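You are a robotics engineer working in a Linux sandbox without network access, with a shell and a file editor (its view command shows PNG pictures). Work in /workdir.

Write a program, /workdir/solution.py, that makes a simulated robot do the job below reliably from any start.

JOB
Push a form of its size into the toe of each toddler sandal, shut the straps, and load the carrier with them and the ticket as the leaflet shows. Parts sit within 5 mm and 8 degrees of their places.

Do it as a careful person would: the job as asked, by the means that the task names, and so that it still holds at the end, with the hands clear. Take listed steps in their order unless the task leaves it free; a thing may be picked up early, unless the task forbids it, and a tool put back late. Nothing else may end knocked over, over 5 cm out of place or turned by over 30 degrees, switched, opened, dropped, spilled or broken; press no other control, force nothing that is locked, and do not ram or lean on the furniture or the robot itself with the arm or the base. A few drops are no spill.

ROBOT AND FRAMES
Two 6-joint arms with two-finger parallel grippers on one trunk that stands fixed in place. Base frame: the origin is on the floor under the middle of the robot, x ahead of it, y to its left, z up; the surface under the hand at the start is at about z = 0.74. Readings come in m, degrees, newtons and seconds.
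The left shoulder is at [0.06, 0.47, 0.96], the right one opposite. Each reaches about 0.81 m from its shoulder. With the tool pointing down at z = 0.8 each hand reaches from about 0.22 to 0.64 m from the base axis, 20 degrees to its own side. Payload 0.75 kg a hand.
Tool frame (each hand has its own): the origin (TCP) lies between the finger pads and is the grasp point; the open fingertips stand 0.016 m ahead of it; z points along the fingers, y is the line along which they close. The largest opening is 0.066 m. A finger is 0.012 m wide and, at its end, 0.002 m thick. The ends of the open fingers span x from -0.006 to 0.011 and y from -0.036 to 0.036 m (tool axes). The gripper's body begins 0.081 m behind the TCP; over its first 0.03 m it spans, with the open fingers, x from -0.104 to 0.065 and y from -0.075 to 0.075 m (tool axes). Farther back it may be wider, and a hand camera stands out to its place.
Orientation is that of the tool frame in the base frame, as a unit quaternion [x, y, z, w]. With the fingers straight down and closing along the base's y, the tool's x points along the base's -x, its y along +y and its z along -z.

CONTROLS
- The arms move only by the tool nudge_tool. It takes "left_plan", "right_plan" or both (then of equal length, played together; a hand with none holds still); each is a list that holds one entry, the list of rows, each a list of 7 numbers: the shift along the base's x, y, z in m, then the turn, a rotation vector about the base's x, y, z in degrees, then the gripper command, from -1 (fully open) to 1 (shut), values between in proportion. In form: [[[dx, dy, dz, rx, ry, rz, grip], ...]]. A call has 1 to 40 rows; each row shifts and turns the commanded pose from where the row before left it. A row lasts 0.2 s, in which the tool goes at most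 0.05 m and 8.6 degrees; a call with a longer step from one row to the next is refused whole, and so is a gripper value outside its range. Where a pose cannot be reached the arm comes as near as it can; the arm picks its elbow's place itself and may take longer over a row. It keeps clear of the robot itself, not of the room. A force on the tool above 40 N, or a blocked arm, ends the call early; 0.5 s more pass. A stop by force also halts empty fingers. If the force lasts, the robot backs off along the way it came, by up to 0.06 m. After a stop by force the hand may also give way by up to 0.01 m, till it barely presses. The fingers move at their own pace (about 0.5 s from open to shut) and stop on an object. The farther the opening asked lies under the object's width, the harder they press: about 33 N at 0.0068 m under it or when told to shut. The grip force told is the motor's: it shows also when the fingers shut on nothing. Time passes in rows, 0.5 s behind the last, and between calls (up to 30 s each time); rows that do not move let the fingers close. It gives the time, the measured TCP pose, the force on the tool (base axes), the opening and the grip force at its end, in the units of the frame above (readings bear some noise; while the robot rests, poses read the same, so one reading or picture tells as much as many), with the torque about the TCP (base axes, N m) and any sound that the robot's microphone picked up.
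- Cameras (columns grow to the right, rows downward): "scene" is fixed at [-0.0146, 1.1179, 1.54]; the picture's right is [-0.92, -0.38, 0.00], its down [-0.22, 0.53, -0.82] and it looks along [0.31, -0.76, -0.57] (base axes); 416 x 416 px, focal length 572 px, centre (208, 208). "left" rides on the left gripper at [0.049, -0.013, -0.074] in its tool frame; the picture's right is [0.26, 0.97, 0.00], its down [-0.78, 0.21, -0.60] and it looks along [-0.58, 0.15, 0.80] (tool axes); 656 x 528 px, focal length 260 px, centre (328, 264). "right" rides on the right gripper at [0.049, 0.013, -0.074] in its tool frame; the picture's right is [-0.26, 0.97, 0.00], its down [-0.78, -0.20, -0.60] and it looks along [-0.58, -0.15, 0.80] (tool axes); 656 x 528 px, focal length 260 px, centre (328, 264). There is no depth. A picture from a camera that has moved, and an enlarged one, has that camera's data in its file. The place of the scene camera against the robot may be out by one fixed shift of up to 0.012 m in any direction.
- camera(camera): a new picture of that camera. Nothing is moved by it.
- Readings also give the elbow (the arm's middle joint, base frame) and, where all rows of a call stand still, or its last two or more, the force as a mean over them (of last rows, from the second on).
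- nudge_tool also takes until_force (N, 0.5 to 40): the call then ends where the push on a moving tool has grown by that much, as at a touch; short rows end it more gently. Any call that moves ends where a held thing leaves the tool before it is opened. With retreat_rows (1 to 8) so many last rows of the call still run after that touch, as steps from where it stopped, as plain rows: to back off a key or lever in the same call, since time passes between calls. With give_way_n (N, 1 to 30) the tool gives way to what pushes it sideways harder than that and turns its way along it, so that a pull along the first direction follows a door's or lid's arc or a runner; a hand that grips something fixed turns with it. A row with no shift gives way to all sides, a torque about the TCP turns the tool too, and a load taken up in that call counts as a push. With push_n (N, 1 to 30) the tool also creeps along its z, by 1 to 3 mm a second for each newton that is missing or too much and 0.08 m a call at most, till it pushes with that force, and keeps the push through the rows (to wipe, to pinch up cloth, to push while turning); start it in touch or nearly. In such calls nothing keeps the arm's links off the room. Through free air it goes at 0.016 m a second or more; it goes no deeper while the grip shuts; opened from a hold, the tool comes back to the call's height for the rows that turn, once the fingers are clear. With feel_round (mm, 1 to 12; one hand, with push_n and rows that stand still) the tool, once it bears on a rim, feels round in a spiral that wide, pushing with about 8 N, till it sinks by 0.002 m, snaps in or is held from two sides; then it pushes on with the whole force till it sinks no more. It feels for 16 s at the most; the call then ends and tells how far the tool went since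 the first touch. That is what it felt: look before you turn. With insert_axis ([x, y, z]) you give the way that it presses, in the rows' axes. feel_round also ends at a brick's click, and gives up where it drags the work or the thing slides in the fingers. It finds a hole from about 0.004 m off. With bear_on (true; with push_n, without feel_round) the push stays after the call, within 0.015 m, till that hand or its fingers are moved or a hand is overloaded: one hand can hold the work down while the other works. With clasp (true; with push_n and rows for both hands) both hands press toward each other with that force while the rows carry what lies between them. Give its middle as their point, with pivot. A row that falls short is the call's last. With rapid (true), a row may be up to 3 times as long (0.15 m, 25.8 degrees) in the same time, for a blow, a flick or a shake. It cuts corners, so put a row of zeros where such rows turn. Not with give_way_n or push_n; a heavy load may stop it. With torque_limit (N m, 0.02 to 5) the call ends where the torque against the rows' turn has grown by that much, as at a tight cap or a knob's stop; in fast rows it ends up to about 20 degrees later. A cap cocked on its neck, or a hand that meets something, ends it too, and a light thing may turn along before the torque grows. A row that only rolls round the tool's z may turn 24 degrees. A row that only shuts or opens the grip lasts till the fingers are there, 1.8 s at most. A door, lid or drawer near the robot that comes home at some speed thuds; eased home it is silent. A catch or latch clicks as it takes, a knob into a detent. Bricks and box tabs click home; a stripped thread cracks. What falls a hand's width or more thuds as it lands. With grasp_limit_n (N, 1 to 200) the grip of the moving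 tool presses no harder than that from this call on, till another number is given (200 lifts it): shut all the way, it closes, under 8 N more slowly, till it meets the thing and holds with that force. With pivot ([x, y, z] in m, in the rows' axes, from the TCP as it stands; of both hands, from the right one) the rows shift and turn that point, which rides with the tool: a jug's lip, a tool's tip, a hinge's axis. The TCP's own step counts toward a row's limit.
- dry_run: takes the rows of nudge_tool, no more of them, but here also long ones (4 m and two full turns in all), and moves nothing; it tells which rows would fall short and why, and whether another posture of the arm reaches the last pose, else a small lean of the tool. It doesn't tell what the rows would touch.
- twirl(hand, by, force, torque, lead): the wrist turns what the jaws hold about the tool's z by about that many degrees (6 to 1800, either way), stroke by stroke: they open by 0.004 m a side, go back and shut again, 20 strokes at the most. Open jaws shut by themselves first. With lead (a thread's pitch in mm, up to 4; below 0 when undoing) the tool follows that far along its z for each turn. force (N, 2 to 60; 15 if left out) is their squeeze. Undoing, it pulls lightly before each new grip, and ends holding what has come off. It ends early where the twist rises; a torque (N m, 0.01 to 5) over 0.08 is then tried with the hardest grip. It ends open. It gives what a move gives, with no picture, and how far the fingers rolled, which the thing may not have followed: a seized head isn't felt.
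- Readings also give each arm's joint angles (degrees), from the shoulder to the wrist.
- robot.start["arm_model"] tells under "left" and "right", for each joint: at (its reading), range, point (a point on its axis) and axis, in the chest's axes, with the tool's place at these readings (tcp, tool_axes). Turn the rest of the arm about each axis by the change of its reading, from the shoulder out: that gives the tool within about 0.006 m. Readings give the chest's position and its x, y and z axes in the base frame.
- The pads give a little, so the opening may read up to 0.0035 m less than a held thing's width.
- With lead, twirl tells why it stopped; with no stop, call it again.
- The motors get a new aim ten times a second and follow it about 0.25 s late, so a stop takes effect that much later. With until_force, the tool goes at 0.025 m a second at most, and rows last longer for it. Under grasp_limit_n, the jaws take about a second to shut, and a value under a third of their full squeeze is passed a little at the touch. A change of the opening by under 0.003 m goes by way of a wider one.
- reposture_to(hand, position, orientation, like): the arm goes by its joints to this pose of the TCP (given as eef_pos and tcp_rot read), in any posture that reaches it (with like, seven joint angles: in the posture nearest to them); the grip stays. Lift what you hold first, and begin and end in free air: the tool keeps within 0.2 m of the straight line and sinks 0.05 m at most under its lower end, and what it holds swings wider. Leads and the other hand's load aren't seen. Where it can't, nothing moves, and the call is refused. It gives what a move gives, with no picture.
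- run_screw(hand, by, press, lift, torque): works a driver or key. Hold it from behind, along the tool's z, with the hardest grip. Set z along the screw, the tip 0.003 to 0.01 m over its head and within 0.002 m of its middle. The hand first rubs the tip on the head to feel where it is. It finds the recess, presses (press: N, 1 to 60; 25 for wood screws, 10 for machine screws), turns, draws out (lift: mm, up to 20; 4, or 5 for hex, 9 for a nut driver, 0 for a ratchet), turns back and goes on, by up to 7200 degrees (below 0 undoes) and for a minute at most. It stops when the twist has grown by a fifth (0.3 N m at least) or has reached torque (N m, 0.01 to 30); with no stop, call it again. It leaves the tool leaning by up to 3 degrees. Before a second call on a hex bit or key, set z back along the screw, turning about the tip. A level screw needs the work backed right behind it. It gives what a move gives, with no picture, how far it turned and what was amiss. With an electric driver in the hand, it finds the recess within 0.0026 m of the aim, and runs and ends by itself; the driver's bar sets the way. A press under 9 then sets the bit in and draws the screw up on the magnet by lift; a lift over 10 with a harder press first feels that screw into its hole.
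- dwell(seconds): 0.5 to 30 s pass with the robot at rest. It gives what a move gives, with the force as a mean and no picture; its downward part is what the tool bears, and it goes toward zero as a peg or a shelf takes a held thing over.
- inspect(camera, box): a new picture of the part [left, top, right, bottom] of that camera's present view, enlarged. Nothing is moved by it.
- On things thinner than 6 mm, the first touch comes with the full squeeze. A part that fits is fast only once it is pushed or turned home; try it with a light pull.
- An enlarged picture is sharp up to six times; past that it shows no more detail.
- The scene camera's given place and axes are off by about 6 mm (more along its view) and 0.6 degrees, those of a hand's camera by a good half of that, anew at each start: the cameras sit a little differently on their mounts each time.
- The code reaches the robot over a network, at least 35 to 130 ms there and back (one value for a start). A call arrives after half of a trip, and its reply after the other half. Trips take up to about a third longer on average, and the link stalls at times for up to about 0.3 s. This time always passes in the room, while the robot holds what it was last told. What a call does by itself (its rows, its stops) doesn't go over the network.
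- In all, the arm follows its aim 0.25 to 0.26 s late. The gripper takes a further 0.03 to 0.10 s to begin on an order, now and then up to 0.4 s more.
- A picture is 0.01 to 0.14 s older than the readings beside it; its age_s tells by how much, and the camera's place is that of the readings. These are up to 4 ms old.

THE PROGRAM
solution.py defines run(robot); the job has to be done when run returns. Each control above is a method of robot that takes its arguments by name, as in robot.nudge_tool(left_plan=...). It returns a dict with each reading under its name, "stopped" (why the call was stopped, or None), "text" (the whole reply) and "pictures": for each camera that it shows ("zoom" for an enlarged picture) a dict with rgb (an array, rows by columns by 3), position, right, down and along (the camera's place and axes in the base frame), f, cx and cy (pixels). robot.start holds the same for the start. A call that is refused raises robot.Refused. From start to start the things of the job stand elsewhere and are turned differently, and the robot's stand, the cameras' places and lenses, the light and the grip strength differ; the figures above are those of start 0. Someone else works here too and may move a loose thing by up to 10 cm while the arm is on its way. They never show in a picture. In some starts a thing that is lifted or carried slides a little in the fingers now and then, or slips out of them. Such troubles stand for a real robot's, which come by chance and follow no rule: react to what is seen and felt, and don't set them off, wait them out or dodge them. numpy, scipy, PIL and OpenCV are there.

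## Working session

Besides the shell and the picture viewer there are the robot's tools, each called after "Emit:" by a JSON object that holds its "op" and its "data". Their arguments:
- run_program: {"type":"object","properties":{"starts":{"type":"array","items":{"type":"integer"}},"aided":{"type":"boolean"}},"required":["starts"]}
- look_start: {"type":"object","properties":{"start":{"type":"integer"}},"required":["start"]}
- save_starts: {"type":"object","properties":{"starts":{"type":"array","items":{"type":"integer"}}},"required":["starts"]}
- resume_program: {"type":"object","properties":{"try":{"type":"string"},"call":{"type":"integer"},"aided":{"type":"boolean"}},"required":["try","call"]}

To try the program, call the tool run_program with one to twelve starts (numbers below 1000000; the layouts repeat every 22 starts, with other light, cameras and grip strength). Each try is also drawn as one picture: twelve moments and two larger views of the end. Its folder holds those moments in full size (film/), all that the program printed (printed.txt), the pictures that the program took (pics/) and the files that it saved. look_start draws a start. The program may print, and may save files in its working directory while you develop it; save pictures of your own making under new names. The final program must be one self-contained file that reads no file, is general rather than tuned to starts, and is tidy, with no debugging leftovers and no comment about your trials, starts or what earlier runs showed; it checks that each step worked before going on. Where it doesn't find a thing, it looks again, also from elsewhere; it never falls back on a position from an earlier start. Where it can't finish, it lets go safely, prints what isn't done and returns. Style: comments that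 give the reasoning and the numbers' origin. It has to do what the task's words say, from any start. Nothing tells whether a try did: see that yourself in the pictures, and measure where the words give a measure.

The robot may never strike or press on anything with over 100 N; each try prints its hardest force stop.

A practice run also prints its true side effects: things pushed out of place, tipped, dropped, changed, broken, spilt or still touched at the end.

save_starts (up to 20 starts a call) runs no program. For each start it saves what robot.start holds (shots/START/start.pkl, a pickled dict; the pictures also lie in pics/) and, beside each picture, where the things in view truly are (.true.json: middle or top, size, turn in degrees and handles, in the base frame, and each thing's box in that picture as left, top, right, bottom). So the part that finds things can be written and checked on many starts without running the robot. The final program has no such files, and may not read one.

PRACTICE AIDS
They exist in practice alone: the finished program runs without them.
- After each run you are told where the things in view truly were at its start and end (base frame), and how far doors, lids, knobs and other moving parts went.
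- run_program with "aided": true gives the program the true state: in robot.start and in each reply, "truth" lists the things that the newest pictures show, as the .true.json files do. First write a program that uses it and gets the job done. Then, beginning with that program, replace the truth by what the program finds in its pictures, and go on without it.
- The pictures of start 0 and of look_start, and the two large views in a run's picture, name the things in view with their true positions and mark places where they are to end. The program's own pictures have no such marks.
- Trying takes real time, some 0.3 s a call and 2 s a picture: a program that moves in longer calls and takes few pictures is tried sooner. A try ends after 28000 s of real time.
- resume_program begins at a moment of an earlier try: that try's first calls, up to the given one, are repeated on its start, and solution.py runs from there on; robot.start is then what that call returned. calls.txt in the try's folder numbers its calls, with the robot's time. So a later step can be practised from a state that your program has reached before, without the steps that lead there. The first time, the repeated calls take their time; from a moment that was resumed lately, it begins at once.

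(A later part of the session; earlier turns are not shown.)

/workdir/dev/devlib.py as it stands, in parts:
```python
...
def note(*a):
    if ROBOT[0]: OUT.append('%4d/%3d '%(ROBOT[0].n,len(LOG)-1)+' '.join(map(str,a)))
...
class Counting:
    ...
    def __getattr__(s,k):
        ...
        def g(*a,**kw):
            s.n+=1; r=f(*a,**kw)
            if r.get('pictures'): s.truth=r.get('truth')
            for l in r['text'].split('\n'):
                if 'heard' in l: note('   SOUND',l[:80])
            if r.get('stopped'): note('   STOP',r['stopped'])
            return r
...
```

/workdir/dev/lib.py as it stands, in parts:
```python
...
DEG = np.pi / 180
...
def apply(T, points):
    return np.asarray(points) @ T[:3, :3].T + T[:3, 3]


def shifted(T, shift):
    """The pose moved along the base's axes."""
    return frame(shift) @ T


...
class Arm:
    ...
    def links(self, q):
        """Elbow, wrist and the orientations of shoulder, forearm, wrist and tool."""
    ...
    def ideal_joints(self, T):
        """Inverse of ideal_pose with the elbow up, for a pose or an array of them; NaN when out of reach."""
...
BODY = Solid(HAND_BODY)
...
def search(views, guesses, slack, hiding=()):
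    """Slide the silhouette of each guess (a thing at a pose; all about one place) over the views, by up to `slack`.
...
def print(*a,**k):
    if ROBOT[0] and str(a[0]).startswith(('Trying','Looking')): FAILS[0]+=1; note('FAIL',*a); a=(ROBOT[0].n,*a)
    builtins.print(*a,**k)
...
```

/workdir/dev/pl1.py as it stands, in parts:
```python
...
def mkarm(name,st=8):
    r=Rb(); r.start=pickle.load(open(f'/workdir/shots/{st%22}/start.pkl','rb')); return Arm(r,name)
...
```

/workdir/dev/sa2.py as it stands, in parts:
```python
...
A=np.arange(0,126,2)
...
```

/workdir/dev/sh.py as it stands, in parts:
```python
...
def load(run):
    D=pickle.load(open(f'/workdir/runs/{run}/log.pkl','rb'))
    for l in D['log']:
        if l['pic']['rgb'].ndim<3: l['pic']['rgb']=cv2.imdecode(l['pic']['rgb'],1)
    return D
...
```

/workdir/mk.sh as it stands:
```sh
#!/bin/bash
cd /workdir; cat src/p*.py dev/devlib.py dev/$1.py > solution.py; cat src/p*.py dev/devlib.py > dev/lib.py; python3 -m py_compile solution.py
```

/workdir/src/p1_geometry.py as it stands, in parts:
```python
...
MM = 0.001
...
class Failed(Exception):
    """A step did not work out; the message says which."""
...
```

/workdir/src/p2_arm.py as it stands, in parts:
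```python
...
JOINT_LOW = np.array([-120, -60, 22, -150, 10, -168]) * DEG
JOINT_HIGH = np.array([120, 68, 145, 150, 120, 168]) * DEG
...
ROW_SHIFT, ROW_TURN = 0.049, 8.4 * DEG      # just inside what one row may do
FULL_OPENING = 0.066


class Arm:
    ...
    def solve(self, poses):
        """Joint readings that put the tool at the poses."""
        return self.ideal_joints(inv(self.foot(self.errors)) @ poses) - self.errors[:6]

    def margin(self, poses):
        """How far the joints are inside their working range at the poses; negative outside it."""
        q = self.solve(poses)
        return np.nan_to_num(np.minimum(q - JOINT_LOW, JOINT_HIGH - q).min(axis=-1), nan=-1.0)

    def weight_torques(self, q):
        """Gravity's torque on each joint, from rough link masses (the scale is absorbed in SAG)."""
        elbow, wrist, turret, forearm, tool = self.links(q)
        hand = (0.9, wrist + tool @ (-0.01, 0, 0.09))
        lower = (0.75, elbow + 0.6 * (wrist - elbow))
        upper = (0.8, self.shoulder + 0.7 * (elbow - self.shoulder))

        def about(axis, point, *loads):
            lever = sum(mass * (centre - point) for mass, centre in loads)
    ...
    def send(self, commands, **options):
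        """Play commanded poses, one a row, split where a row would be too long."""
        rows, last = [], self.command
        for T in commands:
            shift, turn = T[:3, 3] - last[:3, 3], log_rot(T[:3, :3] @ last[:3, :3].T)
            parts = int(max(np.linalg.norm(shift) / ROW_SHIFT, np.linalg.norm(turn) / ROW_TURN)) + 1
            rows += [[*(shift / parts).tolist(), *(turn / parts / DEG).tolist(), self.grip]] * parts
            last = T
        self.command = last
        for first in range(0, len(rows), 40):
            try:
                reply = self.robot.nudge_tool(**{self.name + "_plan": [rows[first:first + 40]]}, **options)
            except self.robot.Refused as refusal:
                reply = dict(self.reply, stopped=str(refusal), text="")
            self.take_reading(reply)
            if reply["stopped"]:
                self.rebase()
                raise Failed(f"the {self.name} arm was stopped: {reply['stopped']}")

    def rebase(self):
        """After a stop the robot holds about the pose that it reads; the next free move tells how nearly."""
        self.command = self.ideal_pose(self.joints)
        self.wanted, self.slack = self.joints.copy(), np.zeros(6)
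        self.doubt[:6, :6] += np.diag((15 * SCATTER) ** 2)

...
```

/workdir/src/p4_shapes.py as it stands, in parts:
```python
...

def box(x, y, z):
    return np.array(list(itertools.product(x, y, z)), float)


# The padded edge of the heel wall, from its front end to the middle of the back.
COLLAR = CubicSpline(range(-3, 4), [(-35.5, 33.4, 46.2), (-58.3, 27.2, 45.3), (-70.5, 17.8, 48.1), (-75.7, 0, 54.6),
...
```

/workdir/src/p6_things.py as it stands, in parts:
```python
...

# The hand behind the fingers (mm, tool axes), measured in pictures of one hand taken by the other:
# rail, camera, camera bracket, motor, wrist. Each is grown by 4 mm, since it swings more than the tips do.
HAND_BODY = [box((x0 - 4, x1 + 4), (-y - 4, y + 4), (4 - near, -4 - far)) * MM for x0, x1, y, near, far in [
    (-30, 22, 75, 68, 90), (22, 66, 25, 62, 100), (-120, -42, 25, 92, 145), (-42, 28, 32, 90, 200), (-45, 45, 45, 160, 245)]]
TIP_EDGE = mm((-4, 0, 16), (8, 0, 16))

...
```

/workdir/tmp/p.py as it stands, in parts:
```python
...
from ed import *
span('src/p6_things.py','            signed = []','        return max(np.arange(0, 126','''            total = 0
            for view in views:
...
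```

```bash
cd /workdir/dev && cat > bm.py <<'E'
from pl1 import *
import re
M=pickle.load(open('/workdir/runs/054_start20/map.pkl','rb')); A={n:mkarm(n,20) for n in('left','right')}
import collections
print(collections.Counter(re.sub(r'[\d.,]+ ?','',m[-1])[:130] for m in M).most_common(8))
for name,y,z,h,lean,P,t in M:
    if 'body' not in t: continue
    k=int(re.search(r'\(row (\d+)',t).group(1)); sh=float(re.search(r'short by ([\d.]+)',t).group(1))
    if k==1: print(name[0],y,z,h,lean,'row1 x%.2f'%P[0,0,3],len(P)); continue
    T=shifted(P[k-1],(sh,0,0)); a=A[name]; q=a.ideal_joints(T); e,w,*_=a.links(q); C=apply(T,BODY.corners); i=C[:,0].argmin()
    print(name[0],y,z,h,lean,'x%.3f'%T[0,3],'corner',i//8,(C[i]*1e3).round(),'wrist',(w*1e3).round(),'elbow',(e*1e3).round(),(q/DEG).round()[:3])
E
python3 bm.py | cut -c1-150 | head -120
```

```text
[('every row is in reach', 211), ("left hand would fall short: row (row : the arm would meet the robot's body; short by m and degrees; no clear postur
l -0.12 0.76 0 10 row1 x0.16 5
l -0.12 0.76 -50 10 x0.255 corner 4 [159. -81. 997.] wrist [233. -93. 957.] elbow [ 147.  185. 1028.] [73. 66. 38.]
l -0.12 0.76 -50 35 x0.280 corner 4 [125. -11. 936.] wrist [206. -32. 924.] elbow [ 137.  206. 1093.] [74. 53. 71.]
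l -0.12 0.76 50 -15 x0.234 corner 0 [168. -76. 829.] wrist [267. -80. 953.] elbow [ 165.  191. 1029.] [69. 66. 39.]
l -0.12 0.76 -100 10 x0.254 corner 0 [ 172. -128.  829.] wrist [260. -86. 957.] elbow [ 161.  189. 1025.] [70. 66. 37.]
l -0.12 0.76 -100 35 x0.248 corner 0 [172. -98. 832.] wrist [268.  -7. 924.] elbow [ 170.  219. 1095.] [66. 53. 72.]
l -0.12 0.76 180 -15 row1 x0.17 6
l -0.12 0.85 0 10 row1 x0.18 7
l -0.12 0.85 0 35 x0.181 corner 4 [  -2. -169. 1026.] wrist [  66. -120. 1014.] elbow [  63.  178. 1050.] [89. 62. 35.]
l -0.12 0.85 180 -15 x0.178 corner 2 [ 20. -91. 962.] wrist [ 126. -120. 1043.] elbow [  93.  178. 1045.] [84. 63. 28.]
l 0 0.76 0 -15 x0.192 corner 1 [139. -29. 834.] wrist [244.  -0. 953.] elbow [ 154.  230. 1124.] [69. 46. 78.]
l 0 0.76 0 10 x0.256 corner 4 [165. -49. 997.] wrist [221.   0. 957.] elbow [ 142.  231. 1131.] [71. 45. 81.]
l 0 0.76 0 35 x0.279 corner 4 [ 96. -49. 936.] wrist [164.   0. 924.] elbow [ 116.  218. 1124.] [77. 46. 86.]
l 0 0.76 -50 10 x0.254 corner 4 [158.  39. 997.] wrist [232.  27. 957.] elbow [ 148.  244. 1146.] [69. 41. 88.]
l 0 0.76 50 -15 x0.232 corner 0 [166.  44. 829.] wrist [265.  40. 953.] elbow [ 165.  249. 1143.] [65. 42. 87.]
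l 0 0.76 50 35 x0.280 corner 4 [ 125. -109.  936.] wrist [206. -88. 924.] elbow [ 135.  183. 1032.] [75. 65. 46.]
l 0 0.76 -100 10 x0.253 corner 0 [171.  -8. 829.] wrist [259.  34. 957.] elbow [ 162.  248. 1144.] [65. 42. 87.]
l 0 0.76 -100 35 x0.248 corner 0 [172.  22. 832.] wrist [268. 113. 924.] elbow [ 176.  271. 1161.] [ 60.  38. 105.]
l 0 0.76 180 -15 x0.314 corner 2 [156.  29. 872.] wrist [262.   0. 953.] elbow [ 163.  230. 1118.] [67. 48. 76.]
l 0 0.76 180 10 x0.196 corner 2 [ 89.  29. 868.] wrist [231.  -0. 957.] elbow [ 147.  231. 1129.] [70. 45. 80.]
l 0 0.76 180 35 x0.183 corner 2 [132.  29. 903.] wrist [298.  -0. 924.] elbow [ 185.  223. 1090.] [63. 54. 70.]
l 0 0.85 -50 35 x0.209 corner 4 [  54.  109. 1026.] wrist [ 135.   88. 1014.] elbow [  93.  305. 1216.] [ 79.  22. 110.]
l 0 0.85 50 -15 x0.212 corner 0 [146.  44. 919.] wrist [ 245.   40. 1043.] elbow [ 141.  282. 1187.] [67. 31. 88.]
l 0 0.85 -100 10 x0.215 corner 0 [133.  -8. 919.] wrist [ 221.   34. 1047.] elbow [ 130.  281. 1190.] [70. 30. 89.]
l 0 0.85 -100 35 x0.215 corner 0 [139.  22. 922.] wrist [ 235.  113. 1014.] elbow [ 136.  315. 1212.] [ 64.  23. 108.]
l 0.15 0.76 0 -15 x0.193 corner 1 [140. 121. 834.] wrist [245. 150. 953.] elbow [ 157.  302. 1196.] [ 60.  28. 116.]
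l 0.15 0.76 0 10 x0.256 corner 4 [165. 101. 997.] wrist [221. 150. 957.] elbow [ 144.  304. 1202.] [ 63.  26. 119.]
l 0.15 0.76 0 35 x0.279 corner 4 [ 96. 101. 936.] wrist [164. 150. 924.] elbow [ 122.  279. 1191.] [ 72.  30. 123.]
l 0.15 0.76 -50 -15 x0.232 corner 0 [166. 106. 829.] wrist [265. 110. 953.] elbow [ 167.  283. 1177.] [ 60.  33. 105.]
l 0.15 0.76 -50 10 x0.254 corner 4 [158. 189. 997.] wrist [232. 177. 957.] elbow [ 150.  317. 1209.] [ 60.  24. 123.]
l 0.15 0.76 50 -15 x0.233 corner 0 [167. 194. 829.] wrist [266. 190. 953.] elbow [ 169.  322. 1204.] [ 54.  26. 121.]
l 0.15 0.76 50 10 x0.254 corner 4 [158. 111. 997.] wrist [232. 123. 957.] elbow [ 149.  291. 1191.] [ 64.  30. 112.]
l 0.15 0.76 50 35 x0.278 corner 4 [123.  41. 936.] wrist [204.  62. 924.] elbow [ 139.  246. 1152.] [ 71.  40. 100.]
l 0.15 0.76 -100 -15 x0.260 corner 0 [172. 107. 842.] wrist [251.  99. 953.] elbow [ 159.  278. 1176.] [ 63.  34. 104.]
l 0.15 0.76 -100 10 x0.254 corner 0 [172. 142. 829.] wrist [260. 184. 957.] elbow [ 164.  321. 1206.] [ 55.  25. 121.]
l 0.15 0.76 -100 35 x0.248 corner 0 [172. 172. 832.] wrist [268. 263. 924.] elbow [ 191.  339. 1203.] [ 45.  26. 133.]
l 0.15 0.76 180 -15 x0.312 corner 2 [154. 179. 872.] wrist [260. 150. 953.] elbow [ 165.  302. 1193.] [ 58.  29. 114.]
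l 0.15 0.76 180 10 x0.196 corner 2 [ 89. 179. 868.] wrist [231. 150. 957.] elbow [ 149.  304. 1201.] [ 62.  27. 118.]
l 0.15 0.76 180 35 x0.182 corner 2 [131. 179. 903.] wrist [297. 150. 924.] elbow [ 193.  290. 1168.] [ 54.  36. 109.]
l 0.15 0.85 0 -15 x0.191 corner 1 [138. 121. 924.] wrist [ 243.  150. 1043.] elbow [ 128.  351. 1233.] [ 60.  15. 114.]
l 0.15 0.85 0 10 x0.186 corner 4 [  95.  101. 1087.] wrist [ 151.  150. 1047.] elbow [  90.  366. 1246.] [ 74.  10. 122.]
l 0.15 0.85 0 35 x0.182 corner 4 [  -1.  101. 1026.] wrist [  67.  150. 1014.] elbow [  63.  347. 1240.] [ 89.  13. 126.]
l 0.15 0.85 -50 -15 x0.214 corner 0 [148. 106. 919.] wrist [ 247.  110. 1043.] elbow [ 135.  326. 1219.] [ 63.  21. 105.]
l 0.15 0.85 -50 10 x0.210 corner 4 [ 114.  189. 1087.] wrist [ 188.  177. 1047.] elbow [ 100.  379. 1249.] [ 67.   8. 125.]
l 0.15 0.85 50 -15 x0.214 corner 0 [148. 194. 919.] wrist [ 247.  190. 1043.] elbow [ 123.  375. 1244.] [ 56.  11. 121.]
l 0.15 0.85 50 10 x0.210 corner 4 [ 114.  111. 1087.] wrist [ 188.  123. 1047.] elbow [ 107.  343. 1234.] [ 70.  15. 114.]
l 0.15 0.85 50 35 x0.209 corner 4 [  54.   41. 1026.] wrist [ 135.   62. 1014.] elbow [  93.  290. 1205.] [ 80.  26. 104.]
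l 0.15 0.85 -100 -15 x0.213 corner 0 [125. 107. 932.] wrist [ 204.   99. 1043.] elbow [ 117.  323. 1222.] [ 69.  20. 107.]
l 0.15 0.85 -100 10 x0.214 corner 0 [132. 142. 919.] wrist [ 220.  184. 1047.] elbow [ 111.  379. 1247.] [ 61.   9. 123.]
l 0.15 0.85 -100 35 x0.215 corner 0 [139. 172. 922.] wrist [ 235.  263. 1014.] elbow [ 118.  402. 1252.] [ 50.   6. 137.]
l 0.15 0.85 180 -15 x0.177 corner 2 [ 19. 179. 962.] wrist [ 125.  150. 1043.] elbow [  81.  366. 1247.] [ 78.   9. 124.]
l 0.15 0.85 180 10 x0.184 corner 2 [ 77. 179. 958.] wrist [ 219.  150. 1047.] elbow [ 116.  357. 1238.] [ 64.  13. 117.]
l 0.15 0.85 180 35 x0.186 corner 2 [135. 179. 993.] wrist [ 301.  150. 1014.] elbow [ 165.  331. 1211.] [ 53.  24. 108.]
l 0.3 0.76 0 -15 x0.193 corner 1 [140. 271. 834.] wrist [245. 300. 953.] elbow [ 163.  375. 1232.] [ 43.  16. 142.]
l 0.3 0.76 -50 -15 x0.233 corner 0 [167. 256. 829.] wrist [266. 260. 953.] elbow [ 172.  356. 1221.] [ 45.  20. 133.]
l 0.3 0.76 50 10 x0.254 corner 4 [158. 261. 997.] wrist [232. 273. 957.] elbow [ 153.  364. 1231.] [ 49.  16. 140.]
l 0.3 0.76 50 35 x0.278 corner 4 [123. 191. 936.] wrist [204. 212. 924.] elbow [ 151.  308. 1203.] [ 61.  26. 132.]
l 0.3 0.76 -100 -15 x0.260 corner 0 [172. 257. 842.] wrist [251. 249. 953.] elbow [ 164.  350. 1222.] [ 49.  20. 134.]
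l 0.3 0.76 -100 10 x0.254 corner 0 [172. 292. 829.] wrist [260. 334. 957.] elbow [ 169.  396. 1236.] [ 34.  14. 144.]
l 0.3 0.76 180 -15 x0.312 corner 2 [154. 329. 872.] wrist [260. 300. 953.] elbow [ 171.  376. 1229.] [ 40.  17. 140.]
l 0.3 0.76 180 35 x0.182 corner 2 [131. 329. 903.] wrist [297. 300. 924.] elbow [ 210.  362. 1204.] [ 36.  26. 133.]
l 0.3 0.85 0 -15 x0.191 corner 1 [138. 271. 924.] wrist [ 243.  300. 1043.] elbow [  93.  439. 1262.] [ 43.  -3. 140.]
l 0.3 0.85 -50 -15 x0.214 corner 0 [148. 256. 919.] wrist [ 247.  260. 1043.] elbow [ 108.  417. 1257.] [ 48.   2. 133.]
l 0.3 0.85 50 -15 x0.214 corner 0 [148. 344. 919.] wrist [ 247.  340. 1043.] elbow [  81.  455. 1265.] [ 35.  -6. 144.]
l 0.3 0.85 50 10 x0.210 corner 4 [ 114.  261. 1087.] wrist [ 188.  273. 1047.] elbow [  75.  447. 1264.] [ 57.  -6. 143.]
l 0.3 0.85 50 35 x0.209 corner 4 [  54.  191. 1026.] wrist [ 135.  212. 1014.] elbow [  85.  386. 1253.] [ 74.   5. 137.]
l 0.3 0.85 -100 -15 x0.213 corner 0 [125. 257. 932.] wrist [ 204.  249. 1043.] elbow [  91.  422. 1260.] [ 57.  -0. 137.]
l 0.3 0.85 180 10 x0.184 corner 2 [ 77. 329. 958.] wrist [ 219.  300. 1047.] elbow [  78.  451. 1265.] [ 47.  -6. 143.]
l 0.3 0.85 180 35 x0.189 corner 2 [138. 329. 993.] wrist [ 304.  300. 1014.] elbow [ 148.  408. 1246.] [ 35.   9. 131.]
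l 0.6 0.76 -50 35 x0.278 corner 4 [123. 709. 936.] wrist [204. 688. 924.] elbow [ 157.  616. 1211.] [-56.  24. 140.]
l 0.6 0.76 -100 10 x0.240 corner 0 [158. 592. 829.] wrist [246. 634. 957.] elbow [ 161.  559. 1234.] [-41.  15. 143.]
l 0.6 0.85 -100 10 x0.214 corner 0 [132. 592. 919.] wrist [ 220.  634. 1047.] elbow [  76.  487. 1265.] [-46.  -7. 144.]
l 0.6 0.85 -100 35 x0.215 corner 0 [139. 622. 922.] wrist [ 235.  713. 1014.] elbow [ 124.  559. 1246.] [-54.  10. 131.]
r -0.12 0.85 50 -15 x0.215 corner 0 [149.  76. 919.] wrist [ 248.   80. 1043.] elbow [ 152. -202. 1075.] [71. 57. 40.]
r 0 0.76 -50 -15 x0.233 corner 0 [167.  44. 829.] wrist [266.  40. 953.] elbow [ 165. -211. 1084.] [68. 55. 61.]
r 0 0.76 -100 10 x0.253 corner 0 [171.   8. 829.] wrist [259. -34. 957.] elbow [ 162. -248. 1144.] [65. 42. 87.]
r 0 0.85 0 35 x0.184 corner 4 [   1.  -49. 1026.] wrist [  69.   -0. 1014.] elbow [  64. -253. 1175.] [89. 34. 89.]
r 0 0.85 -100 -15 x0.213 corner 0 [125.  43. 932.] wrist [ 204.   51. 1043.] elbow [ 128. -226. 1131.] [75. 45. 62.]
r 0.15 0.76 50 -15 x0.233 corner 0 [ 167. -194.  829.] wrist [ 266. -190.  953.] elbow [ 169. -322. 1204.] [ 54.  26. 121.]
r 0.15 0.76 180 10 x0.196 corner 2 [  89. -121.  868.] wrist [ 231. -150.  957.] elbow [ 149. -304. 1201.] [ 62.  27. 118.]
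r 0.15 0.85 180 -15 x0.179 corner 2 [  21. -121.  962.] wrist [ 127. -150. 1043.] elbow [  82. -366. 1247.] [ 78.   9. 124.]
r 0.3 0.76 -100 -15 x0.260 corner 0 [ 172. -257.  842.] wrist [ 251. -249.  953.] elbow [ 164. -350. 1222.] [ 49.  20. 134.]
r 0.3 0.85 50 35 x0.210 corner 4 [  55. -191. 1026.] wrist [ 136. -212. 1014.] elbow [  85. -386. 1253.] [ 74.   5. 137.]
```

```bash
cd /workdir && python3 - <<'E'
import sys; sys.path.insert(0,'dev'); from ed import *
s=open('src/p6_things.py').read()
a=s.index("# The hand behind the fingers"); b=s.index("TIP_EDGE = ")
body=s[a:b]; open('src/p6_things.py','w').write(s[:a]+s[b:])
sub('src/p2_arm.py',"FULL_OPENING = 0.066\n","FULL_OPENING = 0.066\n"+body+"""# The robot keeps its hands off its own platform; dry runs put that limit at x = 0.172 and z = 0.84.
PLATFORM_FRONT, PLATFORM_TOP = 0.178, 0.848
HAND_PROBES = np.unique(np.vstack([(part[:, None] + part).reshape(-1, 3) / 2 for part in HAND_BODY[:3]]), axis=0)
""")
sub('src/p2_arm.py','''        """How far the joints are inside their working range at the poses; negative outside it."""
        q = self.solve(poses)
        return np.nan_to_num(np.minimum(q - JOINT_LOW, JOINT_HIGH - q).min(axis=-1), nan=-1.0)
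''','''        """How far the joints are inside their working range at the poses; negative outside it.

        Near the platform, 2 mm of room count as a degree.
        """
        poses = np.asarray(poses)
        q = self.solve(poses)
        margin = np.array(np.nan_to_num(np.minimum(q - JOINT_LOW, JOINT_HIGH - q).min(axis=-1), nan=-1.0))
        near = (margin > -5 * DEG) & (poses[..., 0, 3] < PLATFORM_FRONT + 0.2)
        x, z = (poses[near][:, k, :3] @ HAND_PROBES.T + poses[near][:, k, 3:] for k in (0, 2))
        margin[near] = np.minimum(margin[near], np.maximum(x - PLATFORM_FRONT, z - PLATFORM_TOP).min(axis=1) / (2 * MM) * DEG)
        return margin
''')
sub('src/p2_arm.py','''            if reply["stopped"]:
                self.rebase()
                raise Failed(f"the {self.name} arm was stopped: {reply['stopped']}")''','''            if reply["stopped"] or "out of reach" in reply["text"]:
                self.rebase()
                raise Failed(f"the {self.name} arm was stopped: {reply['stopped'] or 'out of reach'}")''')
s=open('src/p4_shapes.py').read(); d='''def box(x, y, z):
    return np.array(list(itertools.product(x, y, z)), float)


'''
assert d in s; open('src/p4_shapes.py','w').write(s.replace(d,''))
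open('src/p1_geometry.py','a').write('\n\n'+d.rstrip()+'\n')
sub('dev/devlib.py',"                if 'heard' in l: note('   SOUND',l[:80])","                if 'heard' in l or 'out of reach' in l: note('   SOUND',l[:180])")
E
./mk.sh e12; cat src/p1_geometry.py | head -40; cd dev; export OMP_NUM_THREADS=1; python3 - <<'E'
from pl1 import *
import re
M=pickle.load(open('/workdir/runs/054_start20/map.pkl','rb')); A={n:mkarm(n,20) for n in('left','right')}; print(len(HAND_PROBES)); bad=0; D=[]
for name,y,z,h,lean,P,t in M:
    m=A[name].margin(P); mine=np.argmin(np.r_[m>0,False])
    k=int(re.search(r'\(row (\d+)',t).group(1))-1 if 'body' in t else len(P)
    if mine>k and P[k,0,3]>.22: bad+=1; print(name,y,z,h,lean,P[k,0,3],mine-k)
    if 'body' in t or mine<len(P): D.append(k-mine)
print(bad,np.unique(D,return_counts=True)); print(A['left'].margin(P[0]),A['left'].margin(list(P[:2])))
E
(timeout 500 python3 pl1.py 20 > ../tmp/a.txt 2>&1 & timeout 500 python3 pl1.py 3 > ../tmp/b.txt 2>&1; wait; cat ../tmp/a.txt ../tmp/b.txt)
```

```text
import collections
import contextlib
import copy
import functools
import itertools

import cv2
import numpy as np
from scipy.interpolate import CubicSpline
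from scipy.optimize import least_squares, linear_sum_assignment, linprog
from scipy.spatial import ConvexHull
from scipy.spatial.transform import Rotation

DEG = np.pi / 180
MM = 0.001
TABLE = 0.74


class Failed(Exception):
    """A step did not work out; the message says which."""


# ---------------------------------------------------------------- geometry

def rot(axis, angle):
    """Rotation about the x (0), y (1) or z (2) axis."""
    c, s = np.cos(angle), np.sin(angle)
    i, j = (axis + 1) % 3, (axis + 2) % 3
    R = np.eye(3)
    R[i, i], R[i, j], R[j, i], R[j, j] = c, -s, s, c
    return R


def exp_rot(vector):
    return cv2.Rodrigues(np.asarray(vector, float))[0]


def log_rot(R):
    return Rotation.from_matrix(R).as_rotvec()

81
0 (array([-10,  -9,  -7,  -6,  -4,  -3,  -2,  -1,   0,   1,   2,   3,   5,  13,  15]), array([ 8,  9,  8,  5,  1,  1,  2,  5,  5, 27, 12,  2,  4,  1,  2]))
-1.0 [-1. -1.]
20 24 L  0.5 r0.9 | ins4.4 l10.8L20>(0.34 0.03p) r5.2L15 push1.5 strap0.0
20 24 R  1.4 l2.7 | 13.1 SHIFT[   0. -100.] | ins4.2 l11.5L25>(0.49 0.34p) l4.8L20 push2.6 strap0.2
20 21 L  0.3 r5.3>(0.29 0.03) l0.7 | ins6.7 l13.6L-30t>(0.34 0.13p) l8.5L20 push1.7 strap0.0
20 21 R  0.2 l0.7 | ins6.8 l19.7L-30t>(0.39 0.34p) l9.1L10t push1.7 strap0.0
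20 ticket inf shift [  0. 130.] -> 1.0; total [ 0. 30.] back 0.1  199s
 3 24 L  1.4 r2.8 | ins4.8 r11.6L-20t>(0.41 -0.08p) r5.3L20 push3.6 strap0.2
 3 24 R  3.0 l5.7 | 123.0 SHIFT[ 12. -50.] | ins6.9 l12.8L-30t>(0.39 0.10p) l7.5L5t push8.1 strap0.5
 3 21 L  1.5 r7.3>(0.32 0.13) l2.6 | ins11.4 l18.0L-30t push4.1 strap0.0
 3 21 R  0.4 l0.7 | ins6.8 r16.3L-30t>(0.40 -0.05p) l9.3L10t push1.9 strap0.0
 3 ticket inf shift [ 0. 75.] -> 1.3; total [12. 25.] back 0.0  145s
```

```bash
cd /workdir && ls && ls src dev && wc src/* && cat mk.sh tr.sh && cat dev/e12.py dev/devlib.py
```

```text
__pycache__
chk.py
dev
mk.sh
mont.py
pics
runs
shots
solution.py
src
start0
tab.py
tmp
tr.sh
dev:
acc.py
ba.py
base0.py
bm.py
carve.py
ck.py
d1.py
d2.py
devlib.py
devlib_old.py
e0.py
e1.py
e10.py
e11.py
e12.py
e13.py
e14.py
e15.py
e16.py
e17.py
e18.py
e19.py
e2.py
e20.py
e21.py
e22.py
e23.py
e24.py
e25.py
e26.py
e27.py
e28.py
e29.py
e3.py
e4.py
e5.py
e6.py
e7.py
e8.py
e9.py
ed.py
errm.py
fd.py
fe.py
fe2.py
fitshape.py
fitshape2.py
fitshape3.py
fitshape4.py
fitshape5.py
fitshape6.py
fr.py
fr2.py
fr3.py
fr4.py
fr5.py
fr6.py
fs.py
ih.py
ins.py
kf1.py
kf2.py
kf3.py
kf4.py
lab.py
lay.py
lay2.py
lay3.py
lg.py
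lib.py
off.py
pl1.py
pl2.py
pl3.py
pl4.py
pl5.py
plot.py
ps2.py
r22.py
r24.py
recal.py
sa.py
sa2.py
sh.py
t1.py
t2.py
t3.py
t4.py
tk.py
tk2.py
top.py
vw.py
ws.py
zs.py
zs2.py

src:
p1_geometry.py
p2_arm.py
p3_view.py
p4_shapes.py
p5_fit.py
p6_things.py
p7_plan.py
p8_cell.py
p9_job.py
   145    480   3595 src/p1_geometry.py
   260   1876  13891 src/p2_arm.py
   188   1080   8979 src/p3_view.py
    97    793   4939 src/p4_shapes.py
   157    816   6643 src/p5_fit.py
   405   2692  20605 src/p6_things.py
   423   3364  26117 src/p7_plan.py
   232   1491  13202 src/p8_cell.py
   427   2255  21176 src/p9_job.py
  2334  14847 119147 total
#!/bin/bash
cd /workdir; cat src/p*.py dev/devlib.py dev/$1.py > solution.py; cat src/p*.py dev/devlib.py > dev/lib.py; python3 -m py_compile solution.py
#!/bin/bash
# tr.sh RUN [from-call] [to-call]
awk -v n=${2:-0} -v m=${3:-99999} -F/ '$1+0>=n && $1+0<=m' /workdir/runs/$1/trace.txt | sed -n '/^ *[0-9]*\/ *-\?[0-9]* /p' | grep -vE "grip 0.00|push_carrier None|survey$|recover$|lag (open_up|park|survey|sight_form|examine|pick<fetch|let_go|move<pick|calibrate|first)|track_carrier<(examine|survey) carrier d .-?0\.. -?0|is_seated.*True" | cut -c1-150 | sed -e 's/ | / /g; s/-0\.0\b/0/g; s/\b0\.0\b/0/g; s/ p0 r0//; s/ p-\?0\.0 r-\?0\.0//; s/  */ /g; s/CHECKPOINT [0-9]*/##/' | uniq
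RESUME=None
MOST_TRIES=4
def run(robot):
    robot=Counting(robot); t=time.process_time(); j=None
    try:
        if RESUME:
            j,_=restore(robot,*RESUME)
        else:
            j=Job(robot)
            j.calibrate(); j.survey()
            for th in j.things: note(th.name,ps(th.pose))
        j.work()
        j.open_up(j.active); j.park()
        print('left',[e[0] for e in j.due()],{k:v for k,v in j.tries.items() if v>1})
    except Exception as e: print('FAILED',repr(e)); note(traceback.format_exc())
    finally: print('calls',robot.n,'pics',len(LOG),'cpu %.0f'%(time.process_time()-t)); save(errors=[a.errors for a in j.arms],carrier=j.carrier.pose)


import pickle,os,time,traceback,sys
np.set_printoptions(precision=4,suppress=True,linewidth=160)
LOG=[]; LAGS=[]; OUT=[]; ROBOT=[None]
def ps(T): return 'None' if T is None else '(%.1f %.1f %.1f | y%.1f p%.1f r%.1f)'%(*(T[:3,3]*1e3),*Rotation.from_matrix(T[:3,:3]).as_euler('ZYX',degrees=True))
def pos(x,y,z): return np.array([x,y,z])*MM
def note(*a):
    if ROBOT[0]: OUT.append('%4d/%3d '%(ROBOT[0].n,len(LOG)-1)+' '.join(map(str,a)))
def callers(k,n=2,skip=('traced','<listcomp>','<genexpr>','look','look_round','vinit')):
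    f=sys._getframe(k); out=[]
    while f and len(out)<n:
        if f.f_code.co_name not in skip: out.append(f.f_code.co_name)
        f=f.f_back
    return '<'.join(out)
_vinit=View.__init__
def vinit(self,arm,picture,wide):
    _vinit(self,arm,picture,wide)
    if getattr(arm.robot,'counting',0):
        pic=dict(picture); pic['rgb']=cv2.imencode('.png',picture['rgb'])[1]
        self.log=dict(tag=callers(2),n=arm.robot.n,arm=arm.name,pic=pic,joints=self.joints,opening=arm.opening,pose=self.pose,errors=arm.errors.copy(),mount=arm.mount,shoulder=arm.shoulder,truth=arm.robot.truth,wide=wide,white=np.median(arm.whites,axis=0)); LOG.append(self.log)
View.__init__=vinit
_fit=fit_outline
def fit_outline(views,thing,reaches,freedom=ON_TABLE,about=None,hiding=()):
    pose=thing.pose; r=_fit(views,thing,reaches,freedom,about,hiding); c=callers(2)
    if ROBOT[0] and not c.startswith('identify') and 'refine' not in callers(2,1,()):
        note('   fit',c,thing.name,'d',ps(inv(pose)@r[0]),'share %.2f len %.2f'%r[1:])
        for v in views: v.log.setdefault('ov',[]).extend(apply(r[0],p) for p in thing.parts); v.log.setdefault('fits',[]).append((thing.name,pose,r,hiding,freedom,about,len(LOG)-1,c))
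    return r
_refine=refine; _last=[]
def refine(views,thing,freedom=ON_TABLE,about=None,hiding=()):
    r=_refine(views,thing,freedom,about,hiding); _last.append((r[0],r[1].pose,hiding)); return r
_sight=Job.sight
def sight(self,thing,views,freedom=ON_TABLE):
    p0=thing.pose; _last.clear()
    try: return _sight(self,thing,views,freedom)
    finally:
        if ROBOT[0] and _last:
            sc,p,hiding=max(_last,key=lambda e:e[0]); c=callers(2,1); note('   sight',c,thing.name,'d',ps(inv(p0)@p),'score',*['%.2f'%e[0] for e in _last])
            for v in views: v.log.setdefault('ov',[]).extend(apply(p,q) for q in thing.parts); v.log.setdefault('fits',[]).append((thing.name,p0,(p,sc,0),hiding,freedom,None,len(LOG)-1,c))
Job.sight=sight
def save(**kw):
    pickle.dump(dict(log=LOG,lags=LAGS,**kw),open('log.pkl','wb')); open('trace.txt','w').write('\n'.join(OUT)+'\n')
class Counting:
    counting=1
    def __init__(s,robot,n=0): s.__dict__.update(r=robot,n=n,start=robot.start,Refused=robot.Refused,truth=None); ROBOT[0]=s
    def __getattr__(s,k):
        if k.startswith('__'): raise AttributeError(k)
        f=getattr(s.r,k)
        def g(*a,**kw):
            s.n+=1; r=f(*a,**kw)
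            if r.get('pictures'): s.truth=r.get('truth')
            for l in r['text'].split('\n'):
                if 'heard' in l or 'out of reach' in l: note('   SOUND',l[:180])
            if r.get('stopped'): note('   STOP',r['stopped'])
            return r
        return g
def brief(x):
    if isinstance(x,(Thing,Arm)): return x.name
    if isinstance(x,np.ndarray): return ps(x) if x.shape==(4,4) else str((x*1e3).round()) if x.size<4 else '..'
    if isinstance(x,(float,np.floating)): return '%.4f'%x
    if isinstance(x,(list,tuple)): return '[%s]'%','.join(map(brief,x)) if len(x)<5 else '..'
    return str(x)[:20]
def trace(cls,name,result=False):
    f=getattr(cls,name)
    def traced(self,*a,**kw):
        if not result: note(name,*map(brief,a))
        r=f(self,*a,**kw)
        if result: note(' ',name,brief(a[0]) if a else '','->',brief(r))
        return r
    traced.__name__=name; setattr(cls,name,traced)
for _n in 'survey seat insert_form push_form shove straighten shut_strap load_ticket slot_in restore_carrier pick put_down push_carrier recover'.split(): trace(Job,_n)
_sf=Job.sight_form
def sight_form(self,s,form):
    try: return _sf(self,s,form)
    finally:
        if len(_last)>2:
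            sc,p,hiding=max(_last[2:],key=lambda e:e[0]); T=[t for t in self.robot.truth or [] if 'toe form' in t['name'] and np.linalg.norm(np.subtract(t['centre'],s.pose[:3,3]))<.08]
            S=[t for t in self.robot.truth or [] if t['name'].endswith('toddler sandal') and np.linalg.norm(np.subtract(t['centre'],s.pose[:3,3]))<.05]
            tr=''
            if T and S: d=rot(2,-(S[0]['yaw']+90)*DEG)@np.subtract(T[0]['centre'],S[0]['centre'])*1e3; tr='true (%.1f %.1f %.1f) y%d tilt %d'%(d[0]-7*s.scale,d[1],d[2],(T[0]['yaw']-S[0]['yaw']+180)%360-180,T[0]['tilt'])
            note('   form',ps(inv(s.pose)@p),'score',*['%.2f'%e[0] for e in _last[2:]],tr)
            for l in LOG[-2:]: l.setdefault('ov',[]).extend(apply(p,q) for q in form.parts); l.setdefault('fits',[]).append((form.name,p,(p,sc,0),hiding,ON_TABLE,None,len(LOG)-1,'form'))
Job.sight_form=sight_form
for _n in 'is_seated'.split(): trace(Job,_n,True)
_follow=Arm.follow
def follow(self,path,free=True,band=1.0):
    trim=0.; q0=self.joints.copy(); _follow(self,path,free,band); d=difference(self.pose,self.goal)
    LAGS.append(dict(n=self.robot.n,arm=self.name,tag=callers(3,2),q0=q0,path=np.array(path),q=self.joints.copy(),slack=self.slack.copy(),free=free,trim=trim,d=d,stick=self.stick.copy(),op=self.opening,grip=self.grip,lead=self.lead(self.wanted)+trim,command=self.command))
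    if np.linalg.norm(d[:3])>.003 or not(free or np.any(trim)): note('   lag',callers(3,2),(d[:3]*1e3).round(1),(d[3:]/DEG).round(1),'op',self.opening)
Arm.follow=follow
_chk=Job.check_grip
def check_grip(self,arm): note('   grip',arm.opening); _chk(self,arm)
Job.check_grip=check_grip
_seated=Job.is_seated
def is_seated(self,s,v): note('   off',ps(inv(self.carrier.place_of(s))@s.pose)); return _seated(self,s,v)
Job.is_seated=is_seated
_sa=Sandal.strap_angle
def strap_angle(self,views):
    a=_sa(self,views)
    if ROBOT[0]: note('   strap %.0f'%(a/DEG),[t['now'] for t in ROBOT[0].truth or [] if 'strap' in t['name'] and ('left' in t['name'])==(self.foot>0) and ('pink' in t['name'])==(self.size==24)])
    return a
Sandal.strap_angle=strap_angle
class _P(pickle.Pickler):
    def persistent_id(s,o):
        if isinstance(o,Counting): return 'robot'
        if (isinstance(o,type) or callable(o)) and globals().get(getattr(o,'__name__',None)) is o and getattr(o,'__module__',0)==Arm.__module__: return 'c:'+o.__name__
def checkpoint(robot,state,tag=''):
    for a in state[0].arms: a.reply={k:v for k,v in a.reply.items() if k!='pictures'}
    with open(f'ck{robot.n}.pkl','wb') as f: _P(f).dump((robot.start,state))
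    note('CHECKPOINT',robot.n,tag)
def restore(robot,run,n):
    class U(pickle.Unpickler):
        def persistent_load(s,k): return robot if k=='robot' else globals()[k[2:]]
    robot.n=n; robot.start,state=U(open(f'/workdir/runs/{run}/ck{n}.pkl','rb')).load(); return state
def true_form(j,arm,s,tag):
    j.look(arm); tr=j.robot.truth or []
    T=sorted([t for t in tr if 'toe form' in t['name']],key=lambda t:np.linalg.norm(np.subtract(t['centre'],s.pose[:3,3])))
    S=[t for t in tr if t['name'].endswith('toddler sandal') and np.linalg.norm(np.subtract(t['centre'],s.pose[:3,3]))<.05]
    if T and S:
        d=rot(2,-(S[0]['yaw']+90)*DEG)@np.subtract(T[0]['centre'],S[0]['centre'])*1e3
        note('   TRUE',tag,'(%.1f %.1f %.1f) y%d tilt %d'%(d[0]-7*s.scale,d[1],d[2],T[0]['yaw']-S[0]['yaw'],T[0]['tilt']),'tool',ps(inv(s.pose)@arm.pose),'op',arm.opening)
_attempt=Job.attempt; FAILS=[0]
def attempt(self,aim,*a):
    if FAILS[0]>5: raise RuntimeError('too many failures')
    checkpoint(self.robot,(self,0),aim); return _attempt(self,aim,*a)
Job.attempt=attempt
import builtins
def print(*a,**k):
    if ROBOT[0] and str(a[0]).startswith(('Trying','Looking')): FAILS[0]+=1; note('FAIL',*a); a=(ROBOT[0].n,*a)
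    builtins.print(*a,**k)
_find=Job.find
def find(self,wanted,views):
    r=_find(self,wanted,views)
    if r or any(t.pose is None for t in wanted): note('   find',[(t.name,t.pose is not None) for t in wanted],'doubt',brief(r))
    return r
Job.find=find
_cr=Job.carrying_route
def carrying_route(self,arm,thing,hold,goal):
    t=time.process_time(); p=_cr(self,arm,thing,hold,goal)
    if p: h=thing.solid.lowest(np.array([arm.tool_pose(q) for q in p])@inv(hold))-TABLE; note('   carry',len(p),(h[::4]*1e3).round().astype(int),'cpu %.1f'%(time.process_time()-t))
    return p
Job.carrying_route=carrying_route
```

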